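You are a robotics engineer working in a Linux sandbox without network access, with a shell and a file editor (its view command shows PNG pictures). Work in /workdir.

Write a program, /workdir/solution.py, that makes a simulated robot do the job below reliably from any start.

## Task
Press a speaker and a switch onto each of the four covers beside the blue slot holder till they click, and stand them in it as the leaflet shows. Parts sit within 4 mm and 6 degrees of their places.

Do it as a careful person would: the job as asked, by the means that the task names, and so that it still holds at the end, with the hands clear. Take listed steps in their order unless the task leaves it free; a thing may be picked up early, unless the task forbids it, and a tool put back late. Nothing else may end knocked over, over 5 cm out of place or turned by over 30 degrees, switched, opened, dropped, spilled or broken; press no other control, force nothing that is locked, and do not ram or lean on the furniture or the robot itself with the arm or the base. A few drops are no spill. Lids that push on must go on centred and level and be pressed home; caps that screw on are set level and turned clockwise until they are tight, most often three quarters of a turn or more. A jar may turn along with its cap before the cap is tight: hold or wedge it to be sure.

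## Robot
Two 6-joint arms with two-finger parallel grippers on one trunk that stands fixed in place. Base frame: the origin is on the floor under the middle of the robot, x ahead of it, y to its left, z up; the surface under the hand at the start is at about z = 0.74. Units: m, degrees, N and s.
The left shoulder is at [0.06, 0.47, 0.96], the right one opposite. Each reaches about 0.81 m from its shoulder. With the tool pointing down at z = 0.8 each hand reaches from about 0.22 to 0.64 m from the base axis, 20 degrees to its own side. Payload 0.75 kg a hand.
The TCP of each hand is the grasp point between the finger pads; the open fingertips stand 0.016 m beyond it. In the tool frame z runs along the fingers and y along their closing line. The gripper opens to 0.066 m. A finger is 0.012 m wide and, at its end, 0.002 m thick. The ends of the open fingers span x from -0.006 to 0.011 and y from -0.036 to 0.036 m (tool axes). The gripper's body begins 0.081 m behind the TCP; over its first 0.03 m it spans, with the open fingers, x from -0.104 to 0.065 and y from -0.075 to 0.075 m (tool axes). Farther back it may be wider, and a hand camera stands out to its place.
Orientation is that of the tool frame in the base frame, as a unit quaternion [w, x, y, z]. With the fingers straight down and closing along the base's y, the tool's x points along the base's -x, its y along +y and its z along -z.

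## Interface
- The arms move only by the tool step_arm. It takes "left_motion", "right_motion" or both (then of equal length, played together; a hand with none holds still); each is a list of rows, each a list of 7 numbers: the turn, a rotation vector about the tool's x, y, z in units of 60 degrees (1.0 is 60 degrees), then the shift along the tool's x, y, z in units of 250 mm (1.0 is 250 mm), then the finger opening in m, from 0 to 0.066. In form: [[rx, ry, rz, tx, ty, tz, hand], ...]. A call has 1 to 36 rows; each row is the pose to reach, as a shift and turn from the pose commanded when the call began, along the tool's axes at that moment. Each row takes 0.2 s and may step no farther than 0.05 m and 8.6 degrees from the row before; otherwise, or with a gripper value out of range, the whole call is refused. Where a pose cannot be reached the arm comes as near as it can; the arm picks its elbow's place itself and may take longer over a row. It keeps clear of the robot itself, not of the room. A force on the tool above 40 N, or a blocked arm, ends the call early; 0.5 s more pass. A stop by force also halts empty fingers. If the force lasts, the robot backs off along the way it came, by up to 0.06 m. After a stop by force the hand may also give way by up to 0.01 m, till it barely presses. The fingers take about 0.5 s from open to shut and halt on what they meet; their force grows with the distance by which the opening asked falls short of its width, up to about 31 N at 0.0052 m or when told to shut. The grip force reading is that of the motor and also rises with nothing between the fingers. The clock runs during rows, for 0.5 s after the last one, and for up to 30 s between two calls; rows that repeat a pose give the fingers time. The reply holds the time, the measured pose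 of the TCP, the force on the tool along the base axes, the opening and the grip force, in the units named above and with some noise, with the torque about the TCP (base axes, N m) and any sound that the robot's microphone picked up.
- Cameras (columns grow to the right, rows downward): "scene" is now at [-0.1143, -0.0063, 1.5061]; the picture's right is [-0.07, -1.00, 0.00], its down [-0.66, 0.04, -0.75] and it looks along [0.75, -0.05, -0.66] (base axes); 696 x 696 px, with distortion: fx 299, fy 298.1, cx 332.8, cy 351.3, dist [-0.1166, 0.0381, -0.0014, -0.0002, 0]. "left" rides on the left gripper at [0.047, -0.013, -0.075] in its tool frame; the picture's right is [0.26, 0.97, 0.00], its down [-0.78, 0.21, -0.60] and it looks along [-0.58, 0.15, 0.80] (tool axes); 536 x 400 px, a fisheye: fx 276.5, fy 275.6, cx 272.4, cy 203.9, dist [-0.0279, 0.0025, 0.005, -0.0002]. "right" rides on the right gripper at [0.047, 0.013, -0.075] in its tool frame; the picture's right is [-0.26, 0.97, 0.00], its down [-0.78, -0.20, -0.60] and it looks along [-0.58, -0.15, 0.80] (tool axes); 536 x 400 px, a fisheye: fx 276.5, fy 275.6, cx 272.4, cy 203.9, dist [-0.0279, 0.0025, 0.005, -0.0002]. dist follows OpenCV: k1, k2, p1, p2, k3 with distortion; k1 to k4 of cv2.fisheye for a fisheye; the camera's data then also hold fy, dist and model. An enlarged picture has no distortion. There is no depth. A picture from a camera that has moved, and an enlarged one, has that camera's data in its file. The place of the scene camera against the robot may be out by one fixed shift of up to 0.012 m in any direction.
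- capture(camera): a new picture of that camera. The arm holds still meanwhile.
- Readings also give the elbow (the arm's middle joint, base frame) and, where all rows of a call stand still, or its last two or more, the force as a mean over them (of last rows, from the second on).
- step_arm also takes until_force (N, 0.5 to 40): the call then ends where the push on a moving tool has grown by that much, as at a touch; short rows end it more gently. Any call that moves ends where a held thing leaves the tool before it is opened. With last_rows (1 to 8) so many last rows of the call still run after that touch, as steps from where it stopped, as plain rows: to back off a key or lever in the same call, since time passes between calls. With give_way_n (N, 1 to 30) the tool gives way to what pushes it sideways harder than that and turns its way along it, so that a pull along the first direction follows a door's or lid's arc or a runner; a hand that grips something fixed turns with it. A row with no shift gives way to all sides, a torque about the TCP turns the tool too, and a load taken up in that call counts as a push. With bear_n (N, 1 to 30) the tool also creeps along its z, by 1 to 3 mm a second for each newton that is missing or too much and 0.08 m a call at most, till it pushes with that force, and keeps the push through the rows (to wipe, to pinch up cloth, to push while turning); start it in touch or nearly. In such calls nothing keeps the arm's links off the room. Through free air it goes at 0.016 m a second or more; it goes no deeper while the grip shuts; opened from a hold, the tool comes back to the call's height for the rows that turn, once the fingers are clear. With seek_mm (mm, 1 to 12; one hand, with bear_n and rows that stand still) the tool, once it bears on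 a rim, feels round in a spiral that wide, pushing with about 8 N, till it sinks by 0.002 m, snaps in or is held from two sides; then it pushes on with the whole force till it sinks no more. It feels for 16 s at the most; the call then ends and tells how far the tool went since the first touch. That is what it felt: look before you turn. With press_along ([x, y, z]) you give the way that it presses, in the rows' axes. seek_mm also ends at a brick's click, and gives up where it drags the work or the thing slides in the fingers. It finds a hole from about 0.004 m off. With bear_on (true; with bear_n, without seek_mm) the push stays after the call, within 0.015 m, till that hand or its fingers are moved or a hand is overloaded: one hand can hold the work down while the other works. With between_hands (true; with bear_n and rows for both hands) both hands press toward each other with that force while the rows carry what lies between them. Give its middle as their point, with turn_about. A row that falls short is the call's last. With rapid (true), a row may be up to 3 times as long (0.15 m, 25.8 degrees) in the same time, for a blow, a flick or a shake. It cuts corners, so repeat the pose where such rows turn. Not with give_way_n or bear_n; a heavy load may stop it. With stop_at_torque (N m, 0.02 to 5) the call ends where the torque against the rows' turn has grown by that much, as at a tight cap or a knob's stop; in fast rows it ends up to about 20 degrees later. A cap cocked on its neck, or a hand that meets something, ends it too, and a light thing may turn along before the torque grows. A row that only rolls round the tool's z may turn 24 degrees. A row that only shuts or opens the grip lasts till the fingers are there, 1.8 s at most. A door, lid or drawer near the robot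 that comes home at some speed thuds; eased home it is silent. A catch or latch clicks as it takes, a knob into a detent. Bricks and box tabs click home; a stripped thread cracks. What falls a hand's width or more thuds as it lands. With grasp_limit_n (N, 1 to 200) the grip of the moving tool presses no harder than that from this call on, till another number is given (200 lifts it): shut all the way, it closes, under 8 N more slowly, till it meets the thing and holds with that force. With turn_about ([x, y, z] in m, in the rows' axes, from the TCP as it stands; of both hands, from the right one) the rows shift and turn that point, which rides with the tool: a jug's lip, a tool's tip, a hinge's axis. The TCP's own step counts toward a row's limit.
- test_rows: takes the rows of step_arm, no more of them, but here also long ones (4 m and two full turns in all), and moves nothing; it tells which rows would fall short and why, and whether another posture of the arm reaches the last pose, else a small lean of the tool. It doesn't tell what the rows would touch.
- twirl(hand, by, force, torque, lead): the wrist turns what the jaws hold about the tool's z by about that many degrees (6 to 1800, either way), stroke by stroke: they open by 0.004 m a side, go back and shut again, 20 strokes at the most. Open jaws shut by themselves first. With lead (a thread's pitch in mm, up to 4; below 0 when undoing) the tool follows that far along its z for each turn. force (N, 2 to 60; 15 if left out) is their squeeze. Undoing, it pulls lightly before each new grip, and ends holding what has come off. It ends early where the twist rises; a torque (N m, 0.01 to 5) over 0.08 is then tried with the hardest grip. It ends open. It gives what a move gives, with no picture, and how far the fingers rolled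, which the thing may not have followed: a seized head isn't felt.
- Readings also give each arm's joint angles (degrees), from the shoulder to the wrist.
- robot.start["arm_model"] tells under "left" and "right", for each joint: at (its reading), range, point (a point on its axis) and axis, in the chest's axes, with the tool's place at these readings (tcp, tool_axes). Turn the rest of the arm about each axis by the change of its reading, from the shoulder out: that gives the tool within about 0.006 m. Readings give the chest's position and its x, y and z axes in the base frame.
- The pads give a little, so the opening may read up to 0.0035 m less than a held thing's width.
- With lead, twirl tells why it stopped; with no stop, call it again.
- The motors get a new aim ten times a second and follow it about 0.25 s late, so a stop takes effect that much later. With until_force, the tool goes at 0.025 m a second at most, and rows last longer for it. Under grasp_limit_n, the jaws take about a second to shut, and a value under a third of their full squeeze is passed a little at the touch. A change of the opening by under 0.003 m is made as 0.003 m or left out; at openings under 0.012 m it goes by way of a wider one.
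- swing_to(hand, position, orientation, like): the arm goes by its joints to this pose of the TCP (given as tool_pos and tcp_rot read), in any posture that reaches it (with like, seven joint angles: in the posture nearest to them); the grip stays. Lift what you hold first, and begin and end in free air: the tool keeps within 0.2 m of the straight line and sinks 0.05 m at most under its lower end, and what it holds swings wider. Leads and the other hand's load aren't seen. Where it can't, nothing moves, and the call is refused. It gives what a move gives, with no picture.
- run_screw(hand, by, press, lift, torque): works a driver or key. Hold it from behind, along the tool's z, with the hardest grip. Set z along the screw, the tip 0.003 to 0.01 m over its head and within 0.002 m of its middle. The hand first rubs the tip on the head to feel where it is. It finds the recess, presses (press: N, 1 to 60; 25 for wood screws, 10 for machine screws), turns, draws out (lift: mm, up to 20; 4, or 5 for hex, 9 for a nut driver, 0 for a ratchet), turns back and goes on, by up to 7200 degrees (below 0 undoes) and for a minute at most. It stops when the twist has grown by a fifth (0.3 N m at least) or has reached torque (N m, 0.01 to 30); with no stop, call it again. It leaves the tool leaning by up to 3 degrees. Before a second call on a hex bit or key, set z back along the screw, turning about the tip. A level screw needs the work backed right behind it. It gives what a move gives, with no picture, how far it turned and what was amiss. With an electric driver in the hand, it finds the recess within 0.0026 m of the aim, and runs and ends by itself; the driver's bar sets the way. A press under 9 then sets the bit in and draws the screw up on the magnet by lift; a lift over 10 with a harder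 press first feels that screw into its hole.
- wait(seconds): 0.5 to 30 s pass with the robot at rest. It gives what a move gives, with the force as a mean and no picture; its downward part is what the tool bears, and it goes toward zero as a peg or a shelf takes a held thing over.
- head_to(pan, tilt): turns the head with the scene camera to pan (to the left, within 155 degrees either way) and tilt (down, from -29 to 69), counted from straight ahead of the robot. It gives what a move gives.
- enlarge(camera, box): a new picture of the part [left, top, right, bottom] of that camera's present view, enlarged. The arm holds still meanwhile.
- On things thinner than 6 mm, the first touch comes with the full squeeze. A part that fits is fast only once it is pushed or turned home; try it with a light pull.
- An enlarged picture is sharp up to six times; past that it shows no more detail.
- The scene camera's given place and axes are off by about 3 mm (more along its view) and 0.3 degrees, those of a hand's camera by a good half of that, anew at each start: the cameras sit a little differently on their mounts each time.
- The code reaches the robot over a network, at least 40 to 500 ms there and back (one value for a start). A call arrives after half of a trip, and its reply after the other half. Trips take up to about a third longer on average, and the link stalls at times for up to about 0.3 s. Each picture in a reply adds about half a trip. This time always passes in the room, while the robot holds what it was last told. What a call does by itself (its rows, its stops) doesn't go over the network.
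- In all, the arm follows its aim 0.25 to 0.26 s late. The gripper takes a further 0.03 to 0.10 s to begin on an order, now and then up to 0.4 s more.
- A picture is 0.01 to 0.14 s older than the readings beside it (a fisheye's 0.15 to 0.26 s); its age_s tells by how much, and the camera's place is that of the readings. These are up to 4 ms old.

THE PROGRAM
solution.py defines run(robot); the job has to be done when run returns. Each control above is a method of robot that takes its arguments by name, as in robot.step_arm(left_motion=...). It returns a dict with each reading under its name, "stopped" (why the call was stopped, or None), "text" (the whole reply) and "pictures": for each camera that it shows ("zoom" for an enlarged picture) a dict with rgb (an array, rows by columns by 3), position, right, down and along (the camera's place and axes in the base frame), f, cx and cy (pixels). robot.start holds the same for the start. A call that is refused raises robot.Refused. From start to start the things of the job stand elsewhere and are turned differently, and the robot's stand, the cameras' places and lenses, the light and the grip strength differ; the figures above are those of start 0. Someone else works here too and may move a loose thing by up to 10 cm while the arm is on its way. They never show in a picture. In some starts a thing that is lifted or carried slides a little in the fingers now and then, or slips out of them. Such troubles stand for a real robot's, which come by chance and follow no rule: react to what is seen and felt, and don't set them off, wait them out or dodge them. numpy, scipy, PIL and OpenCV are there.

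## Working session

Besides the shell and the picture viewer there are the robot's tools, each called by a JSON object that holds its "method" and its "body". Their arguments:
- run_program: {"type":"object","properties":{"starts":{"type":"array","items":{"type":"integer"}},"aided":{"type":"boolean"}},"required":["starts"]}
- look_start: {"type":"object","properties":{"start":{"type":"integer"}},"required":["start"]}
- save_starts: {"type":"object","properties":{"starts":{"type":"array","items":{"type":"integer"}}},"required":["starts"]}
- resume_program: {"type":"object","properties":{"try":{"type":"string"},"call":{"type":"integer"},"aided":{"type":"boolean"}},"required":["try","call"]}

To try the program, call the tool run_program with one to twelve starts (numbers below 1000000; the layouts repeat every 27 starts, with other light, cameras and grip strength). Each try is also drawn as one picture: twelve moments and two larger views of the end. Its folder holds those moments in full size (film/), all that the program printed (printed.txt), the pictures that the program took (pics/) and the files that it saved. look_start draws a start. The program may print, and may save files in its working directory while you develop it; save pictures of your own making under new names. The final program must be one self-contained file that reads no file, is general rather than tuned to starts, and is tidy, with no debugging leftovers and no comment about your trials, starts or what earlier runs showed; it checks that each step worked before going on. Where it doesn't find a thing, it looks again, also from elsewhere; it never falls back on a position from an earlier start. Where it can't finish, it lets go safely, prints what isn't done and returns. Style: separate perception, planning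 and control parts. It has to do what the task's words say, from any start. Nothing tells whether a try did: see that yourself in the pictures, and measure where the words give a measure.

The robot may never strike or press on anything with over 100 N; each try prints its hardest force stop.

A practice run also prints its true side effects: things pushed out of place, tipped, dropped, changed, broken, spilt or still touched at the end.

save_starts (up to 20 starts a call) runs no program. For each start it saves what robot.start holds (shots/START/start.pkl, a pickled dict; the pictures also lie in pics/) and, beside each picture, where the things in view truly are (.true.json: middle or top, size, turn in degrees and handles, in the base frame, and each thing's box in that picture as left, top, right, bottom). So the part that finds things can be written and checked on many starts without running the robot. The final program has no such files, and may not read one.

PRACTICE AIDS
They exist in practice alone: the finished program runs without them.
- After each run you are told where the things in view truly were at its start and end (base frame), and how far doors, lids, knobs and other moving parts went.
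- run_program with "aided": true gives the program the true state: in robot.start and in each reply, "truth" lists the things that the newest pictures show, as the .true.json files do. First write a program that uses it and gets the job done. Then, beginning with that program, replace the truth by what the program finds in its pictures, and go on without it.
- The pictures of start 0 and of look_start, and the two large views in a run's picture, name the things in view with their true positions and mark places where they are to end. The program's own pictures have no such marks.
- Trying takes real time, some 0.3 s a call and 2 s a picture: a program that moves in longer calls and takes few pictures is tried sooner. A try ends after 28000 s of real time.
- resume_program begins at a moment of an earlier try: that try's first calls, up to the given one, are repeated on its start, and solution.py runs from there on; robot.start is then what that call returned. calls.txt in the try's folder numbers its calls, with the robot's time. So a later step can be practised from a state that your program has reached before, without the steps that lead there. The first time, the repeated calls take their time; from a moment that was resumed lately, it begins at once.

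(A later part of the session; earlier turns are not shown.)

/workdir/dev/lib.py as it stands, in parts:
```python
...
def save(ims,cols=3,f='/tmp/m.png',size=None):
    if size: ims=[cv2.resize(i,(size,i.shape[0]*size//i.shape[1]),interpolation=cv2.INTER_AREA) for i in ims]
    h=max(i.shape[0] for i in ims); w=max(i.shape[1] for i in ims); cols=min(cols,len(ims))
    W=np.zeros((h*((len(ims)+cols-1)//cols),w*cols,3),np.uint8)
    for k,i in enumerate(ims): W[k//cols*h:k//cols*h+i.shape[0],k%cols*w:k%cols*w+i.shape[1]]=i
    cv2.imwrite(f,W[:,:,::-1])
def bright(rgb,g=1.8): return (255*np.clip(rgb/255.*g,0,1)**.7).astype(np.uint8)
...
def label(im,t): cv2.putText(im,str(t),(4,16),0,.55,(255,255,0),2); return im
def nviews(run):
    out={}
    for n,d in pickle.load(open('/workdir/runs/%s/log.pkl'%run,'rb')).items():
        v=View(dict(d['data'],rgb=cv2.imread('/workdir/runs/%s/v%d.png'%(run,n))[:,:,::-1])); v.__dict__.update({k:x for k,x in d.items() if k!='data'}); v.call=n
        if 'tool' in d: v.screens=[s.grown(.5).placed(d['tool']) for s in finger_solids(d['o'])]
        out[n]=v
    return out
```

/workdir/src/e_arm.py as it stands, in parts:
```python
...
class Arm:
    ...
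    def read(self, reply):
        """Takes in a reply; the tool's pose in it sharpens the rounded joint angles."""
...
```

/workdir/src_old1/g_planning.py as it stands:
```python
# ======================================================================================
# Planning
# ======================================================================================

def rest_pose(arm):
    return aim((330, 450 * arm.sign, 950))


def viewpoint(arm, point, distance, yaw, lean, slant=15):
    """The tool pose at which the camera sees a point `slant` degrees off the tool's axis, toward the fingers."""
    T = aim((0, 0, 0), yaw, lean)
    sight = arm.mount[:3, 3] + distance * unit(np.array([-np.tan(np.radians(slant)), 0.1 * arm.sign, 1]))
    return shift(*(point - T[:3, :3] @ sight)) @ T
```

```bash
cd /workdir; g() { awk -v a=$2 -v b=$3 '{n=substr($1,2)+0; if(n>=a&&n<=b) print}' runs/$1/log.txt | grep -E "SURVEY|plan_|PRINT|STOP|kept|RESCUE|fallen|find |TAKE " | sed 's/  */ /g; s/ 740\. *\]/]/g' | cut -c1-330; }; g 054_start22 340 362; echo; g 054_start23 140 154; echo; g 054_start20 40 62;  python3 - <<'E'
exec(open('/workdir/dev/lib.py').read())
ims=[]
for r,n in (('054_start22',353),('054_start23',146),('054_start20',41),('054_start24',440),('054_start33',560),('054_start33',490)):
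    V=nviews(r); N=[k for k,v in V.items() if v.h=='scene' and k>=n]
    k=N[0] if '22' in r[-2:] or '23' in r[-2:] else next(k for k in N if k-1 in V and V[k-1].h=='scene')
    ims.append(label(bright(V[k].rgb,1.2),r[4:]+' %d'%k))
save(ims,3,size=530)
E
```

```text
[356 587s] kept k356 advance
[358 587s] SURVEY 3 [] (cover<[591.3 7.] 174>) (board<[383.3 161.1] -91>) speakers [407. 215. 753.] switches [305. 213. 745.]
[358 587s] PRINT Trying again: no cover can be brought to where both hands reach.
[360 591s] kept k360 advance
[362 591s] SURVEY 3 [] (cover<[591.3 7.] 174>) (board<[383.3 161.1] -91>) speakers [407. 215. 753.] switches [305. 213. 745.]
[362 591s] PRINT Trying again: no cover can be brought to where both hands reach.

[146 273s] kept k146 advance
[150 277s] SURVEY 0 ['speaker', 'switch'] (cover<[ 382.2 -321.9] -132> cover<[ 592. -324.6] 24> cover<[ 610.6 -106.6] -88> cover<[ 357.1 -100.3] 80>) (board<[398.9 44.3] -87>) speakers [309. -55. 759.] [424. -9. 753.] [422. 27. 753.] [419. 99. 753.] switches [ 727. -152. 745.] [ 728. -116. 745.] [373. -57. 746.] [317. 16. 745.] 
[150 277s] PRINT Trying again: no cover can be brought to where both hands reach.
[152 285s] kept k152 advance
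[154 285s] SURVEY 0 ['speaker', 'switch'] (cover<[ 382.2 -321.9] -132> cover<[ 592. -324.5] 24> cover<[ 610.6 -106.6] -88> cover<[ 357.1 -100.3] 80>) (board<[398.9 44.3] -87>) speakers [309. -55. 759.] [424. -9. 753.] [422. 27. 753.] [419. 99. 753.] switches [ 728. -288. 745.] [373. -57. 746.] [317. 16. 745.] [311. 50. 745.] [32
[154 285s] PRINT Trying again: no cover can be brought to where both hands reach.

[41 53s] SURVEY 0 [] (cover<[ 357.6 -145.1] -89> cover<[ 363.4 -310.1] -90> cover<[ 600.9 -114.1] 10> cover<[ 559.1 -309.3] 75>) (board<[343.4 73.3] -88>) speakers [367. 20. 753.] [366. 56. 753.] [365. 91. 753.] [364. 127. 753.] switches [325. -55. 745.] [269. 7. 745.] [340. 8. 751.] [282. 135. 745.]
[41 53s] plan_next_cover -> (clear switch<[325.1 -55.4 745. ] 0> <[310. -80.] 90>) cpu 2.0
[45 62s] find switch 43 45 0.04 17 [ -2.87 -14.56 -8.32] z [0.03 0.6 0.8 ] yaw 0 tilt 36 knob 0.00
[49 72s] find switch 47 49 0.04 18 [ -4.92 -13.62 -4.15] z [ 0.24 0.16 -0.96] yaw -170 tilt 163 knob 0.00
[49 72s] PRINT Trying again: no part can be picked.
[56 88s] kept k56 advance
[58 88s] SURVEY 0 [] (cover<[ 357.6 -145.1] -89> cover<[ 363.4 -310.1] -90> cover<[ 600.9 -114.1] 10> cover<[ 559.1 -309.3] 75>) (board<[343.4 73.3] -88>) speakers [367. 20. 753.] [366. 56. 753.] [365. 91. 753.] [364. 127. 753.] switches [417. -57. 745.] [269. 7. 745.] [340. 8. 751.] [282. 135. 745.]
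[58 88s] plan_next_cover -> (bring cover<[ 357.6 -145.1] -89> <[310. -85.] 90> right G(w34.4 o54 t0 c0.0)) cpu 1.1
```

View /tmp/m.png

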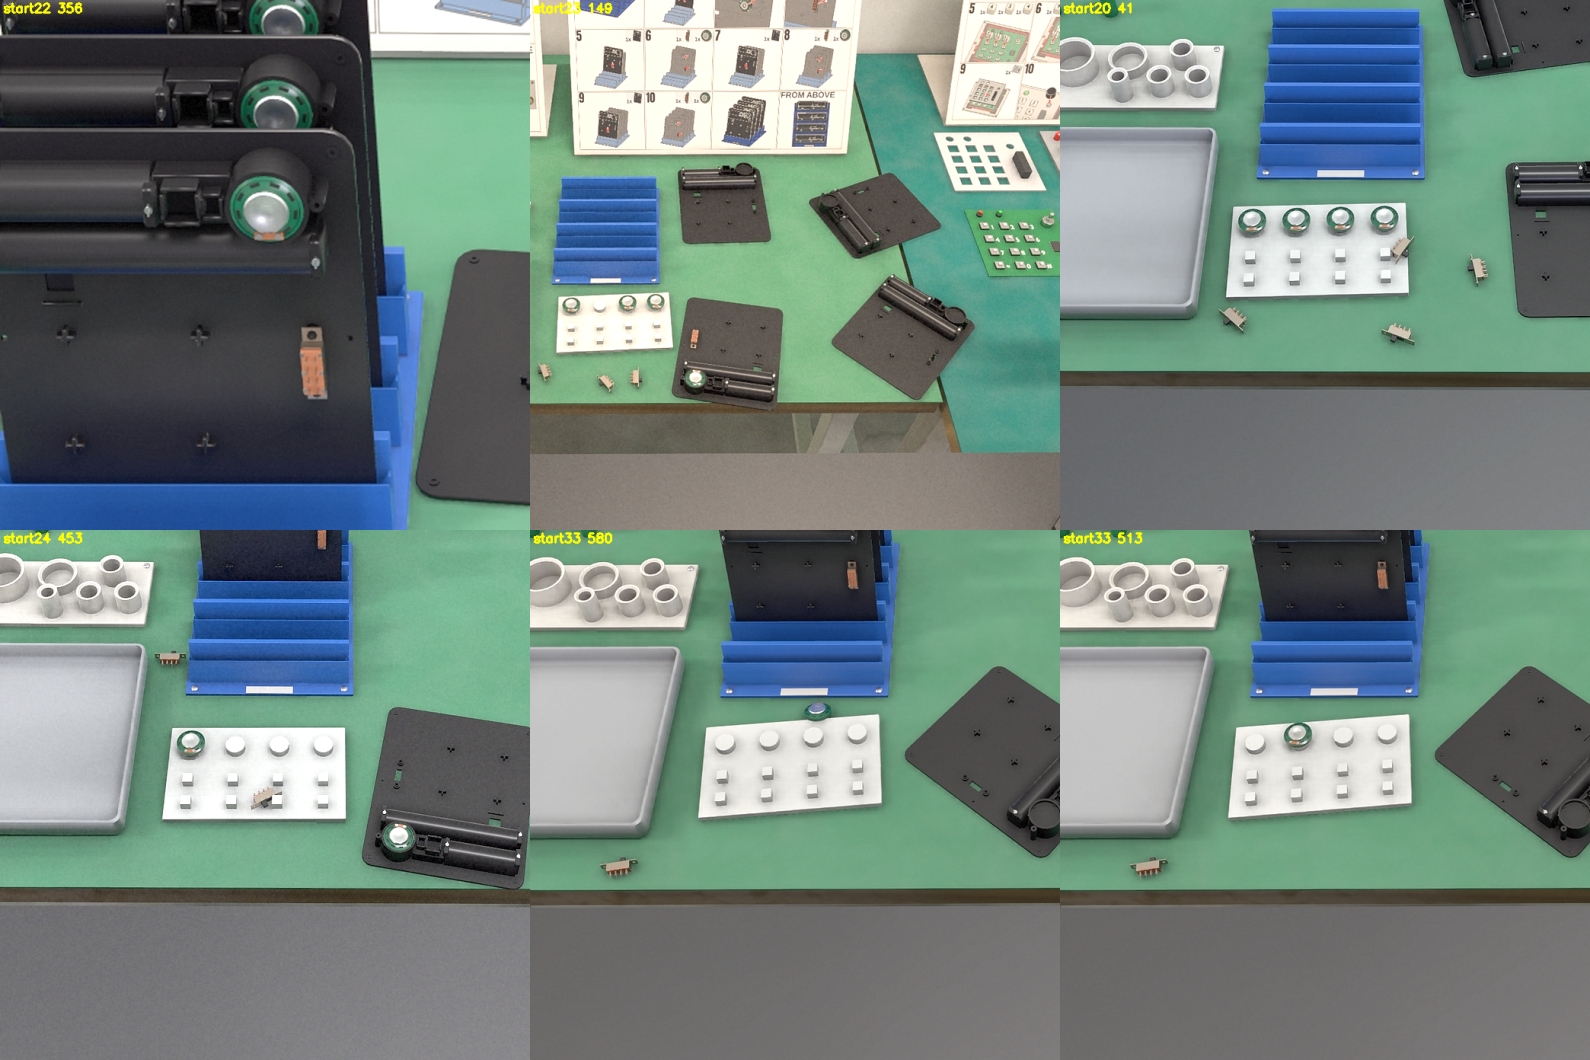

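```bash
cd /workdir && wc -l src/*.py && cat src/g_planning.py
```

```text
   219 src/a_geometry.py
   325 src/b_vision.py
   217 src/c_models.py
   273 src/d_finding.py
   235 src/d_scene.py
   285 src/e_arm.py
    69 src/f_calibration.py
   478 src/g_planning.py
   584 src/h_task.py
  2685 total
# ======================================================================================
# Planning: grasps, places and routes. Costs are in rough units of bother, infinite where it can't be done.
# ======================================================================================

class Grasp:
    """A way to hold a thing: the tool's pose T in its frame, the opening before and the reading after."""

    def __init__(self, tips, opening, width, cost=0.0):
        self.T, self.opening, self.width, self.cost = tips @ shift(*-TIP), opening, width, cost


# A cover is held across its batteries, a speaker by its magnet. A switch is fitted while held by its sides; as it
# lies on one of them, a first hand takes it by the ends of its flange.
COVER_GRASPS = [Grasp(shift(-16, 47, 4.8 + abs(lean) / 15) @ turn(y=lean) @ turn(z=a) @ DOWN, 54, 34.4, abs(lean) / 25)
                for lean in (0, 12, -12, 23, -23, 33, -33) for a in (0, 180)]
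TIGHT_GRASPS = [Grasp(shift(x=x) @ grasp.T @ shift(*TIP), 43, grasp.width, grasp.cost + 2 + abs(x) / 12)
                for x in (0, 14, -14) for grasp in COVER_GRASPS]
SPEAKER_GRASPS = [Grasp(shift(z=3.6) @ turn(z=a) @ DOWN, 19, 13.1, abs(wrap(a - 90)) / 200)
                  for a in (90, 65, 115, -90, -65, -115)]
MAGNET_GRASPS = [Grasp(shift(z=3.6) @ turn(z=a) @ DOWN, opening, 13.1, cost)
                 for a in range(0, 360, 20) for opening, cost in ((19, 0.5), (16.5, 1.5))]
FITTING_GRASPS = [Grasp(shift(z=2.3) @ turn(x=lean) @ turn(z=a) @ DOWN, 20, 6.0, abs(lean) / 8)
                  for lean in (0, 15, -15) for a in (90, -90)]
SIDE_GRASPS = [Grasp(shift(z=3.5) @ turn(x=roll) @ turn(z=a) @ DOWN @ shift(z=2), opening, 6.0, cost)
               for roll in range(-180, 180, 20) for a in (90, -90) for opening, cost in ((20, 0.5), (13, 1.5))]
END_GRASPS = [Grasp(shift(z=0.3 + off) @ turn(y=roll) @ turn(x=skew) @ turn(z=a) @ DOWN @ shift(z=depth), opening, 26.5,
                    abs(skew) / 5 + (2.2 - depth) ** 2 + (35 - opening) / 3 + abs(off) / 3)
              for roll in range(-180, 180, 10) for skew in (0, 12, -12) for a in (0, 180)
              for depth in (2.2, 1.4, 0.4) for opening, off in ((35, 0), (32, 0), (35, 2.5), (35, -2.5))]
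ACROSS_GRASPS = [Grasp(shift(0, -1.5, 3) @ turn(y=side) @ turn(x=lean) @ turn(z=a) @ DOWN @ shift(z=depth), 21, 13.8,
                       1 + (2.2 - depth)) for side in (90, -90) for lean in (0, 15, -15, 30, -30)
                 for a in (90, -90) for depth in (2.2, 1.0)]

HOVER = 45.0
DRAG_OPENING = 24.0
SLIDES = np.array([flat(x, y, 5 * yaw, 0) for x, y, yaw in itertools.product((0, -1, 1, -2, 2), repeat=3)])
TRUNK = Solid([(1, 0, 0), (0, 0, 1), (0.7, 0, 0.7)], (190, 840, 721))
HAND_CORNERS = np.array([(x, s * y, z) for x in (-104, 65) for s in (1, -1) for y, z in ((75, -81), (40, -170))])


def cheapest(options):
    """The option, a tuple that begins with its cost, that costs least; None where none can be done."""
    return min((option for option in options if option[0] < np.inf), key=lambda option: option[0], default=None)


def tilt(T):
    return angle_between(T[:3, 2], -UP)


def strain(arm, *poses):
    """How awkward the worst of these poses is for the arm, which has to pass straight from each to the next."""
    worst, q = 0.0, None
    for T in poses:
        before, q = q, arm.posture(T)
        if q is None or before is not None and np.abs(q - before).max() > 170:
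            return np.inf
        shortfalls = np.maximum(0, (52 - q[2], 2.5 * (44 - q[2]), 30 - q[4], 20 - arm.chain.room(q),
                                    5 - TRUNK.distance(apply(T, HAND_CORNERS)).min()))
        worst = max(worst, np.sum((shortfalls / 10) ** 2) + abs(q[5]) / 500)
    return worst


class Workspace:
    """Judges poses of the hands among the things on the table, leaving out those `without`."""

    def __init__(self, scene, *without):
        self.holder, relief = scene.fixed[0].T, scene.relief(*without)
        self.margins = [relief.widened(by) for by in (1, 3, 8)]

    def crowding(self, T, *openings):
        """How near the hand at this pose comes to things, at any of the openings."""
        points = apply(T, np.vstack([hand_points(round(opening)) for opening in openings]))
        near, fair, wide = (relief.clearance(points) < 0.3 for relief in self.margins)
        return np.inf if near else 2.0 * fair + 0.4 * wide

    def cost(self, arm, T, grasp):
        """Of coming down to a thing at the pose T and gripping it."""
        tool = T @ grasp.T
        if tilt(tool) > 50:
            return np.inf
        cost = grasp.cost + strain(arm, tool, shift(z=HOVER + 25) @ tool) + (tilt(tool) / 30) ** 2
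        return cost if cost == np.inf else cost + self.crowding(tool, grasp.opening, grasp.width + 2)

    def fallen_cost(self, arm, T, grasp):
        """The same for a cover that has fallen on other things."""
        poses = [T @ shift(z=back) @ grasp.T for back in (20, 0, HOVER + 20)]
        cost = grasp.cost + strain(arm, *poses, shift(z=HOVER) @ poses[0], shift(z=HOVER) @ poses[1])
        return cost if cost == np.inf else cost + self.crowding(poses[0], grasp.opening)

    def cover_holds(self, arms, T):
        """The cost, the arm and the grasp of each way to take hold of a cover at the pose T."""
        cost, grasps = (self.cost, COVER_GRASPS) if lies_flat(T) else (self.fallen_cost, COVER_GRASPS + TIGHT_GRASPS)
        holds = [(cost(arm, T, grasp), arm, grasp) for arm in arms for grasp in grasps]
        return [hold for hold in holds if hold[0] < np.inf]

    def room(self, arm, q):
        """The height of the arm and its load over what lies near beneath."""
        points = [hand_points(round(max(arm.opening, arm.asked_opening)))]
        if arm.held:
            points += [apply(inv(arm.grasp), hull) for hull in HULLS[arm.held.kind]]
        T, _, joints = arm.chain.joints(q + arm.offsets)
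        forearm = np.linspace(joints[2], joints[4], 12) - 55 * UP
        return self.margins[-1].clearance(apply(arm.base, np.vstack([apply(T, np.vstack(points)), forearm])))

    def route(self, arm, goal):
        """Postures that lead through free air to the posture `goal`: up, across and down."""
        def raised(q, height, drawn_in):
            q = q.copy()
            while arm.place(q)[2, 3] < height and q[1] > -40 and q[2] < 160:
                q += (0, -1.5, drawn_in, 0, 0, 0)
            return q

        def least_room(way):
            return min(self.room(arm, q) for a, b in zip(way, way[1:])
                       for q in np.linspace(a, b, 2 + int(np.abs(b - a).max() / 4)))

        wanted, tried = min(30.0, self.room(arm, arm.q), self.room(arm, goal)) - 3, []
        for height, drawn_in in itertools.product((0, 820, 860, 900, 950, 1000, 1070), (0.0, 0.8)):
            way = [arm.q, raised(arm.q, height, drawn_in), raised(goal, height, drawn_in), goal]
            tried.append((least_room(way), way[1:]))
            if tried[-1][0] >= wanted:
                break
        room, way = max(tried, key=lambda option: option[0])
        if room < min(wanted, 5):
            raise Trouble(f"there is no free way for the {arm.side} arm")
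        return way


def viewpoint(arm, point, distance, yaw, lean, slant=15):
    """The tool pose at which the camera sees a point `slant` degrees off the tool's axis, toward the fingers."""
    T = aim((0, 0, 0), yaw, lean)
    sight = arm.mount[:3, 3] + distance * unit(np.array([-np.tan(np.radians(slant)), 0.1 * arm.sign, 1]))
    return shift(*(point - T[:3, :3] @ sight)) @ T


def plan_far_look(arm, point, roll, lean):
    """A posture for a look at a whole cover, as near to the roll and lean wished as the arm's reach allows."""
    poses = [viewpoint(arm, point, 250 + 40 * k, arm.bearing(point) + arm.sign * roll * 0.7 ** k, lean + 7 * k)
             for k in range(4)]
    return next((arm.posture(T) for T in poses if strain(arm, T) < 3), None)


def plan_hover(arm, T, point):
    """A tool pose over the pose T, moved along its x as far as it can be to look down on a point."""
    along = unit(T[:3, 0] * (1, 1, 0))
    by = (point - apply(T, (-5, 0, 0))) @ along * along
    poses = [shift(*share * by + HOVER * UP) @ T for share in (1, 0.7, 0.4)]
    return next((T for T in poses if strain(arm, T) < 4), shift(z=HOVER) @ T)


def plan_close_look(space, arm, point, roll):
    """The posture nearest to the one wished for a close look at a point of the table."""
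    options = []
    for more_roll, lean, farther in itertools.product((0, 20, -20, 45, -45), (0, 10, 20, 30), (0, 25, 60)):
        yaw = arm.bearing(point) + arm.sign * (roll + more_roll)
        q = arm.posture(viewpoint(arm, point, 140 + farther, yaw, lean, 20))
        if q is not None and space.room(arm, q) > 12:
            options.append((abs(more_roll) + 2 * abs(lean) + farther, q))
            if options[-1][0] == 0:
                break
    return cheapest(options)[1] if options else None


def plan_side_looks(space, arm, T):
    """Postures from which the knob under a switch at the pose T shows, the best first."""
    options = []
    for side, skew, lean in itertools.product((0, 180), (0, 18, -18), (25, 33, 17)):
        tool = viewpoint(arm, apply(T, SWITCH_MIDDLE), 150, yaw_of(T) + side + skew, lean, 20)
        cost = strain(arm, tool) + abs(skew) / 10 + abs(lean - 25) / 5
        if cost < np.inf and space.room(arm, arm.posture(tool)) > 8:
            options.append((cost, arm.posture(tool)))
    return sorted(options, key=lambda option: option[0])


# ---- covers

def entry(stand, grasp):
    """The tool's poses from before a slot over its front lip, to its taller back wall, and down along that."""
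    steps = ((48, 40), (38, 18), (27, 12), (26, -3), (14, -2), (2, -1))
    return [stand @ shift(0, up, out) @ grasp for up, out in steps]


def raising(holder, grasp):
    """The tool's poses between which a cover is raised from nearly flat to upright, low in front of the holder."""
    return [holder @ shift(0, -145, 70) @ turn(x=20) @ grasp, entry(holder @ STANDS[-1], grasp)[0]]


def plan_standing(space, arm, T, stand):
    """The cost and the grasp for taking a cover from the pose T to its stand."""
    return cheapest((cost + strain(arm, *raising(space.holder, grasp.T), *entry(stand, grasp.T)[::5]), grasp)
                    for cost, _, grasp in space.cover_holds([arm], T))


def plan_carrying(space, holds, target):
    """The cost, the arm and the grasp, out of these holds on a cover, for laying it down at the target."""
    return cheapest((cost + space.cost(arm, target, grasp), arm, grasp) for cost, arm, grasp in holds)


def plan_fitting(arm, seat, grasps):
    """The cost and the grasp, out of these, with which the arm can bring a part down to its seat."""
    return cheapest((grasp.cost + strain(arm, seat @ grasp.T, shift(z=HOVER) @ seat @ grasp.T), grasp)
                    for grasp in grasps) or (np.inf, None)


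def bench_cost(space, arms, T, stand, missing):
    """Of fitting the missing parts to a cover at the pose T and then standing it, if need be from another place."""
    standing = plan_standing(space, arms[0], T, stand)
    cost = min(standing[0] if standing else np.inf, 9 if missing else np.inf)
    if "speaker" in missing:
        cost += plan_fitting(arms[0], T @ SEATS["speaker"], SPEAKER_GRASPS[::3])[0]
    if "switch" in missing:
        costs = [plan_fitting(arm, T @ SEATS["switch"], FITTING_GRASPS)[0] for arm in arms]
        cost += min(costs[0] / 2, 6) + costs[1]
    return cost


def bench_places(arms, free, missing):
    """Free poses for a cover with its grip and the seats of missing parts in reach, the likeliest first."""
    def stretch(arm, points, easy):
        return (np.maximum(0, np.linalg.norm(points[:, :2] - arm.shoulder[:2], axis=1) - easy) / 12) ** 2

    (left, right), found = arms, []
    places = np.array([(x, y, TABLE) for x in range(260, 480, 5) for y in range(-140, 140, 5)], float)
    for yaw in range(0, 360, 10):
        speaker_seat, switch_seat, grip = (places + apply(turn(z=yaw), T[:3, 3])
                                           for T in (*SEATS.values(), COVER_GRASPS[0].T))
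        cost = stretch(left, grip, 560) / 10
        if missing:
            cost += (stretch(left, speaker_seat, 560) + np.minimum(stretch(left, switch_seat, 560) / 2, 6)
                     + stretch(right, switch_seat, 560) - cost / 2)
        near = np.flatnonzero(cost < 14)
        room = free.at(places[near, None] + apply(turn(z=yaw), FOOTPRINT)).min(1)
        cost = np.where(room >= 7.5, cost[near] + np.maximum(0, 18 - room) / 4, np.inf)
        for _ in range(3):
            if cost.min(initial=np.inf) < np.inf:
                best = places[near[cost.argmin()]]
                found.append((cost.min(), flat(*best[:2], yaw)))
                cost[np.linalg.norm(places[near] - best, axis=1) < 25] = np.inf
    return sorted(found, key=lambda place: place[0])


def in_reach(scene, arms, cover):
    return any(cost < 5 for cost, _, _ in Workspace(scene, cover).cover_holds(arms, cover.T))


def plan_bench(scene, arms, cover, stand, missing, *ignored):
    """Where to work on a cover: the cost, its pose there, and the arm and grasp that bring it, if it has to move."""
    space, options = Workspace(scene, cover, *ignored), []
    if lies_flat(cover.T):
        options.append((bench_cost(space, arms, cover.T, stand, missing) - 3, cover.T, None, None))
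    holds = space.cover_holds(arms, cover.T)
    for rough, T in bench_places(arms, scene.free_room(cover, *ignored, overhang=16), missing)[:40]:
        carrying = plan_carrying(space, holds, T)
        if carrying:
            options.append((rough / 2 + carrying[0] + bench_cost(space, arms, T, stand, missing), T, *carrying[1:]))
    return cheapest(options)


def plan_aside(scene, arms, cover):
    """The cost, the pose, the arm and the grasp for putting a cover out of the way, to the right."""
    space, free = Workspace(scene, cover), scene.free_room(cover)
    targets = [flat(x, y, yaw_of(cover.T)) for x in range(300, 560, 20) for y in range(-420, -40, 20)]
    targets = [T for T in targets if free.at(apply(T, FOOTPRINT)).min() > 12 and gap(T, cover.T)[0] > 60]
    holds = space.cover_holds(arms, cover.T)
    plans = [(T, plan_carrying(space, holds, T)) for T in targets]
    return cheapest((plan[0] + T[1, 3] / 100, T, *plan[1:]) for T, plan in plans if plan)


def plan_touch(scene, arms, cover, strokes):
    """For the cheapest of these shifts of a cover: the cost, the arm, its tool's pose on the bare plate, the shift."""
    if not strokes:
        return None
    cost, by = cheapest(strokes)
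    space, touches = Workspace(scene), []
    for arm, x, y, lean, roll in itertools.product(arms, (-45, -15, 10, 28), (-60, -20, 15), (0, 10, 20, 30, 38),
                                                   (0, 25, -25)):
        spot = apply(cover.T, (x, y, PLATE + TIP_WIDTH / 2 * np.sin(np.radians(lean))))
        T = aim(spot, arm.bearing(spot) + roll, lean) @ shift(*-TIP)
        bother = strain(arm, T, shift(z=HOVER) @ T, shift(*by) @ T) + lean / 15 + np.hypot(x, y) / 60 + abs(roll) / 80
        if bother < np.inf:
            bother += 2 * space.crowding(shift(z=2 + slope(cover.T)) @ T, DRAG_OPENING) + 2 * (arm is arms[0])
            touches.append((cost + bother, arm, inv(cover.T) @ T, by))
    return cheapest(touches)


def plan_dragging(scene, arms, cover):
    """How to draw a cover that is out of reach nearer."""
    free, right = scene.free_room(cover), arms[1]
    wrists = [apply(cover.T @ grasp.T, right.chain.wrist) for grasp in COVER_GRASPS[:10]]
    footprint, strokes = apply(cover.T, FOOTPRINT), []
    at_first = free.at(footprint).min()
    for heading in range(90, 300, 10):
        way, least = apply(turn(z=heading), (1, 0, 0)), 25.0
        for length in range(10, 200, 10):
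            room = free.at(footprint + length * way).min()
            if room < min(at_first + length / 10 - 2, 9):
                break
            least = min(least, room + max(0, 40 - length) / 2)
            beyond = np.linalg.norm(wrists + length * way - right.shoulder, axis=1).min() - 555
            if length >= 30:
                strokes.append((max(0, beyond) / 8 + length / 60 + (25 - least) / 8, length * way))
    return plan_touch(scene, arms, cover, strokes)


def plan_freeing(scene, arms, cover):
    """How to draw a fallen cover away from what leaves no room for the fingers."""
    def caught(T):
        return np.sum(space.margins[0].clearance(apply(T, FOOTPRINT)[:, None]) < -4)

    space, strokes = Workspace(scene, cover), []
    for heading, length in itertools.product(range(0, 360, 30), (25, 45, 70)):
        by = apply(turn(z=heading), (length, 0, 0))
        hold = cheapest(space.cover_holds(arms, shift(*by) @ cover.T))
        if hold:
            strokes.append((hold[0] + length / 15 + caught(shift(*by) @ cover.T) / 2, by))
    return plan_touch(scene, arms, cover, strokes)


def plan_next_cover(scene, arms, covers, stand, missing):
    """What to do next so that one of these covers comes to lie where it can be worked on: a name and its details."""
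    def benches(ignored):
        plans = [(plan_bench(scene, arms, cover, stand, missing, *ignored), cover) for cover in near]
        return cheapest((plan[0], cover, *plan[1:]) for plan, cover in plans if plan) or (np.inf,)

    def in_the_way(things, T):
        room = Solid.box((*-COVER_HALF, -30), (*COVER_HALF, 30)).placed(T)
        return min(things, key=lambda thing: room.distance(np.vstack(thing.hulls())).min())

    near, loose = [cover for cover in covers if in_reach(scene, arms, cover)], scene.switches + scene.speakers
    plain = benches([])
    if plain[0] > 10:
        cleared = benches(loose)
        if cleared[0] + 8 < plain[0]:
            return "clear", in_the_way(loose, cleared[2]), cleared[2]
    if plain[0] < np.inf:
        return "bring", *plain[1:]
    crowded = benches(loose + scene.covers)
    if crowded[0] < np.inf and scene.covers[1:]:
        other = in_the_way([cover for cover in scene.covers if cover is not crowded[1]], crowded[2])
        aside = plan_aside(scene, arms, other)
        if aside:
            return "put aside", other, *aside[1:]
    drags = [(plan_dragging(scene, arms, cover), cover) for cover in covers if cover not in near]
    drag = cheapest((plan[0], cover, *plan[1:]) for plan, cover in drags if plan)
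    if not drag:
        raise Trouble("no cover can be brought to where both hands reach")
    return "drag", *drag[1:]


# ---- speakers and switches

def plan_handover(space, giver, taker, held, seat):
    """How a switch passes from the hand that holds it at the pose `held` in its frame to the one that fits it.

    Gives the cost, the switch's pose between the hands, and the taker's grasp.
    """
    apart = angle_between(held[:3, 2], -UP)
    fittings = sorted((plan_fitting(taker, seat, [grasp]) for grasp in FITTING_GRASPS), key=lambda plan: plan[0])[:2]
    if apart < 84 or fittings[0][1] is None:
        return None
    across, options = unit(held[:3, 2] * (1, 1, 0) + (1e-6, 0, 0)), []
    upright = turn(z=-np.degrees(np.arctan2(across[1], across[0])))
    height = TABLE + 50 + max(0, apart - 105) * 1.2
    for x, y, heading, share in itertools.product((320, 370), (-25, 25), (-30, 0, 30), (0.5, 0.4, 0.6)):
        T = shift(x, y, height) @ turn(z=heading - 90 * giver.sign) @ turn(y=share * apart) @ upright
        for fitting, grasp in (plan for plan in fittings if plan[1]):
            cost = (fitting + strain(giver, T @ held, T @ held @ shift(z=-40)) + abs(share - 0.5)
                    + strain(taker, T @ grasp.T, T @ grasp.T @ shift(z=-HOVER)))
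            options.append((cost + max(0, 100 - apart) / 8 + (height - TABLE - 50) / 25, T, grasp))
    for cost, T, grasp in sorted(options, key=lambda option: option[0]):
        for lift in (0, 20, 45) if cost < np.inf else ():
            hands = np.vstack([apply(T @ held, hand_points(35)), apply(T @ grasp.T, hand_points(20))])
            if space.margins[-1].clearance(hands) + lift > 15:
                return cost + lift / 25, shift(z=lift) @ T, grasp
    return None


def resting(kind, held, opening):
    """How a small part lies, over the origin, when the hand that holds it at the pose `held` sets it down."""
    ups = [UP] if kind == "speaker" else [(1, 0, 0), (-1, 0, 0), UP]
    rest = min((turning(up, UP) for up in ups), key=lambda T: tilt(T @ held))
    rest = blend(turning((rest @ held)[:3, 2], -UP) @ rest, rest, min(1.0, 38 / max(tilt(rest @ held), 1)))
    fingers = apply(rest @ held, hand_points(round(opening)))
    return shift(z=0.8 - np.vstack([fingers] + [apply(rest, hull) for hull in HULLS[kind]])[:, 2].min()) @ rest


def plan_setting_down(scene, arms, arm, keep_free=()):
    """The cost and the pose in which to lay the small part that the arm holds on the bare mat."""
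    free, space, opening = scene.free_room(arm.held), Workspace(scene, arm.held), arm.opening + 9
    rest = resting(arm.held.kind, arm.grasp, opening)
    places = np.array([(x, y, TABLE) for x in range(264, 480, 8) for y in range(-100, 330, 8)], float)
    room = free.at(places)
    for T in keep_free:
        room = np.minimum(room, Solid.box((*-COVER_HALF, -9), (*COVER_HALF, 9)).placed(T).distance(places) - 10)
    cost = np.maximum(0, 36 - room) / 6 + 5 * np.maximum(0, 17 - room) + np.abs(places[:, 1] - 100) / 100
    for one, scale in ((arm, 4), (arms[0], 15)):
        cost += np.maximum(0, np.linalg.norm(places[:, :2] - one.shoulder[:2], axis=1) - 550) / scale
    options = []
    for k in np.argsort(cost)[:100:3]:
        for yaw in range(0, 360, 30):
            T = flat(*places[k, :2], yaw) @ rest
            bother = cost[k] + strain(arm, T @ arm.grasp, shift(z=HOVER) @ T @ arm.grasp)
            if bother < np.inf:
                options.append((bother + min(30, space.crowding(shift(z=2) @ T @ arm.grasp, opening)), T))
    return cheapest(options)


def like_failed(T, failed):
    """What it costs more to try a pose of the tool like those that have failed."""
    return 3 * sum(alike(T, other, (10, 20)) for other in failed)


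def part_grasps(kind, T):
    """The grasps from above on a small part at the pose T."""
    grasps = (SPEAKER_GRASPS + MAGNET_GRASPS if kind == "speaker"
              else FITTING_GRASPS + SIDE_GRASPS + END_GRASPS + ACROSS_GRASPS)
    return [grasp for grasp in grasps if T[2, :3] @ grasp.T[:3, 2] < -0.6]


def plan_picking(scene, arms, part, seat, failed):
    """The cost, the arm and the grasp for a small part, and what follows: to "fit", "hand over" or "set down".

    With no seat the part is only to be moved away.
    """
    space = Workspace(scene, part)
    fitting = SPEAKER_GRASPS if part.kind == "speaker" else FITTING_GRASPS
    detour = 0 if seat is None else 8 + min(50, *(plan_fitting(arm, seat, fitting)[0] for arm in arms))
    picks = []
    for arm, grasp in itertools.product(arms, part_grasps(part.kind, part.T)):
        cost = space.cost(arm, part.T, grasp)
        if cost < np.inf:
            picks.append((cost + like_failed(part.T @ grasp.T, failed), arm, grasp))
    options = []
    for cost, arm, grasp in sorted(picks, key=lambda pick: pick[0])[:60]:
        if options and cheapest(options)[0] <= cost:
            break
        options.append((cost + detour, arm, grasp, "set down"))
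        if seat is not None and grasp.width > 20:
            handover = plan_handover(space, arm, arms[arm is arms[0]], grasp.T, seat)
            options += [(cost + 1 + handover[0], arm, grasp, "hand over")] if handover else []
        elif seat is not None and grasp in fitting:
            options.append((cost + plan_fitting(arm, seat, [grasp])[0], arm, grasp, "fit"))
    return cheapest(options)


def nudged(ground, part, tool, by):
    """Where a small part slides as the shut fingers move on from the pose `tool`, and how badly it jams."""
    points = np.vstack([np.linspace(hull, np.roll(hull, 3, 0), 5).reshape(-1, 3) for hull in part.hulls()])
    centre, effort = shift(*points.mean(0)), np.array([np.hypot(*gap(np.eye(4), T) * np.array([1, 0.12])) for T in SLIDES])
    T, fingers = centre, [solid.placed(tool) for solid in finger_solids(0)]
    for share in np.linspace(0, 1, 11):
        slid = apply_each(T @ SLIDES, apply(inv(centre), points))
        inside = np.max([-solid.distance(slid - share * by).min(1) for solid in fingers], 0)
        jam = 4 * np.maximum(0, inside + 0.5) + (ground.clearance(slid[..., None, :]) < -1).sum(1)
        best = np.argmin(jam + effort / 2)
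        T = T @ SLIDES[best]
    return T @ inv(centre) @ part.T, jam[best]


def plan_nudge(scene, arms, part, failed):
    """For a small part that leaves no room for the fingers: the cost, the arm, where it puts its shut fingertips
    (as a grasp) and their stroke."""
    space, whole, ground, options = Workspace(scene, part), Workspace(scene), scene.relief(part), []
    hull, table = np.vstack(part.hulls()), scene.free_room(level=np.inf)
    for heading, off, length in itertools.product(range(0, 360, 20), (0, 9, -9), (8, 16)):
        frame, strokes = flat(*hull.mean(0)[:2], heading, hull[:, 2].min() + 2.5), []
        for yaw in (90, 180, 270):
            tips = [frame @ aim((-back, off, 0), yaw) for back in range(27)]
            free = next((k for k in range(26) if whole.crowding(tips[k] @ shift(*-TIP), 0) < np.inf), 0)
            grasp, by = Grasp(inv(part.T) @ tips[free + 1], 0, 0), (length + 2) * frame[:3, 0]
            poses = [shift(*share * by) @ part.T @ grasp.T for share in (0, 0.5, 1)]
            cost = sum(space.crowding(T, 0) for T in poses) / 2 + like_failed(poses[0], failed) if free else np.inf
            strokes += [(cost + strain(arm, *poses[::2]), arm, grasp, by) for arm in arms if cost < np.inf]
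        if stroke := cheapest(strokes):
            T, jam = nudged(ground, part, part.T @ stroke[2].T, stroke[3])
            holds = [grasp.cost + space.crowding(T @ grasp.T, grasp.opening) for grasp in part_grasps(part.kind, T)[::3]]
            options.append((stroke[0] + jam + min([12, *holds]) + max(0, 15 - table.at(T[:3, 3])), *stroke[1:]))
    return cheapest(options)
```

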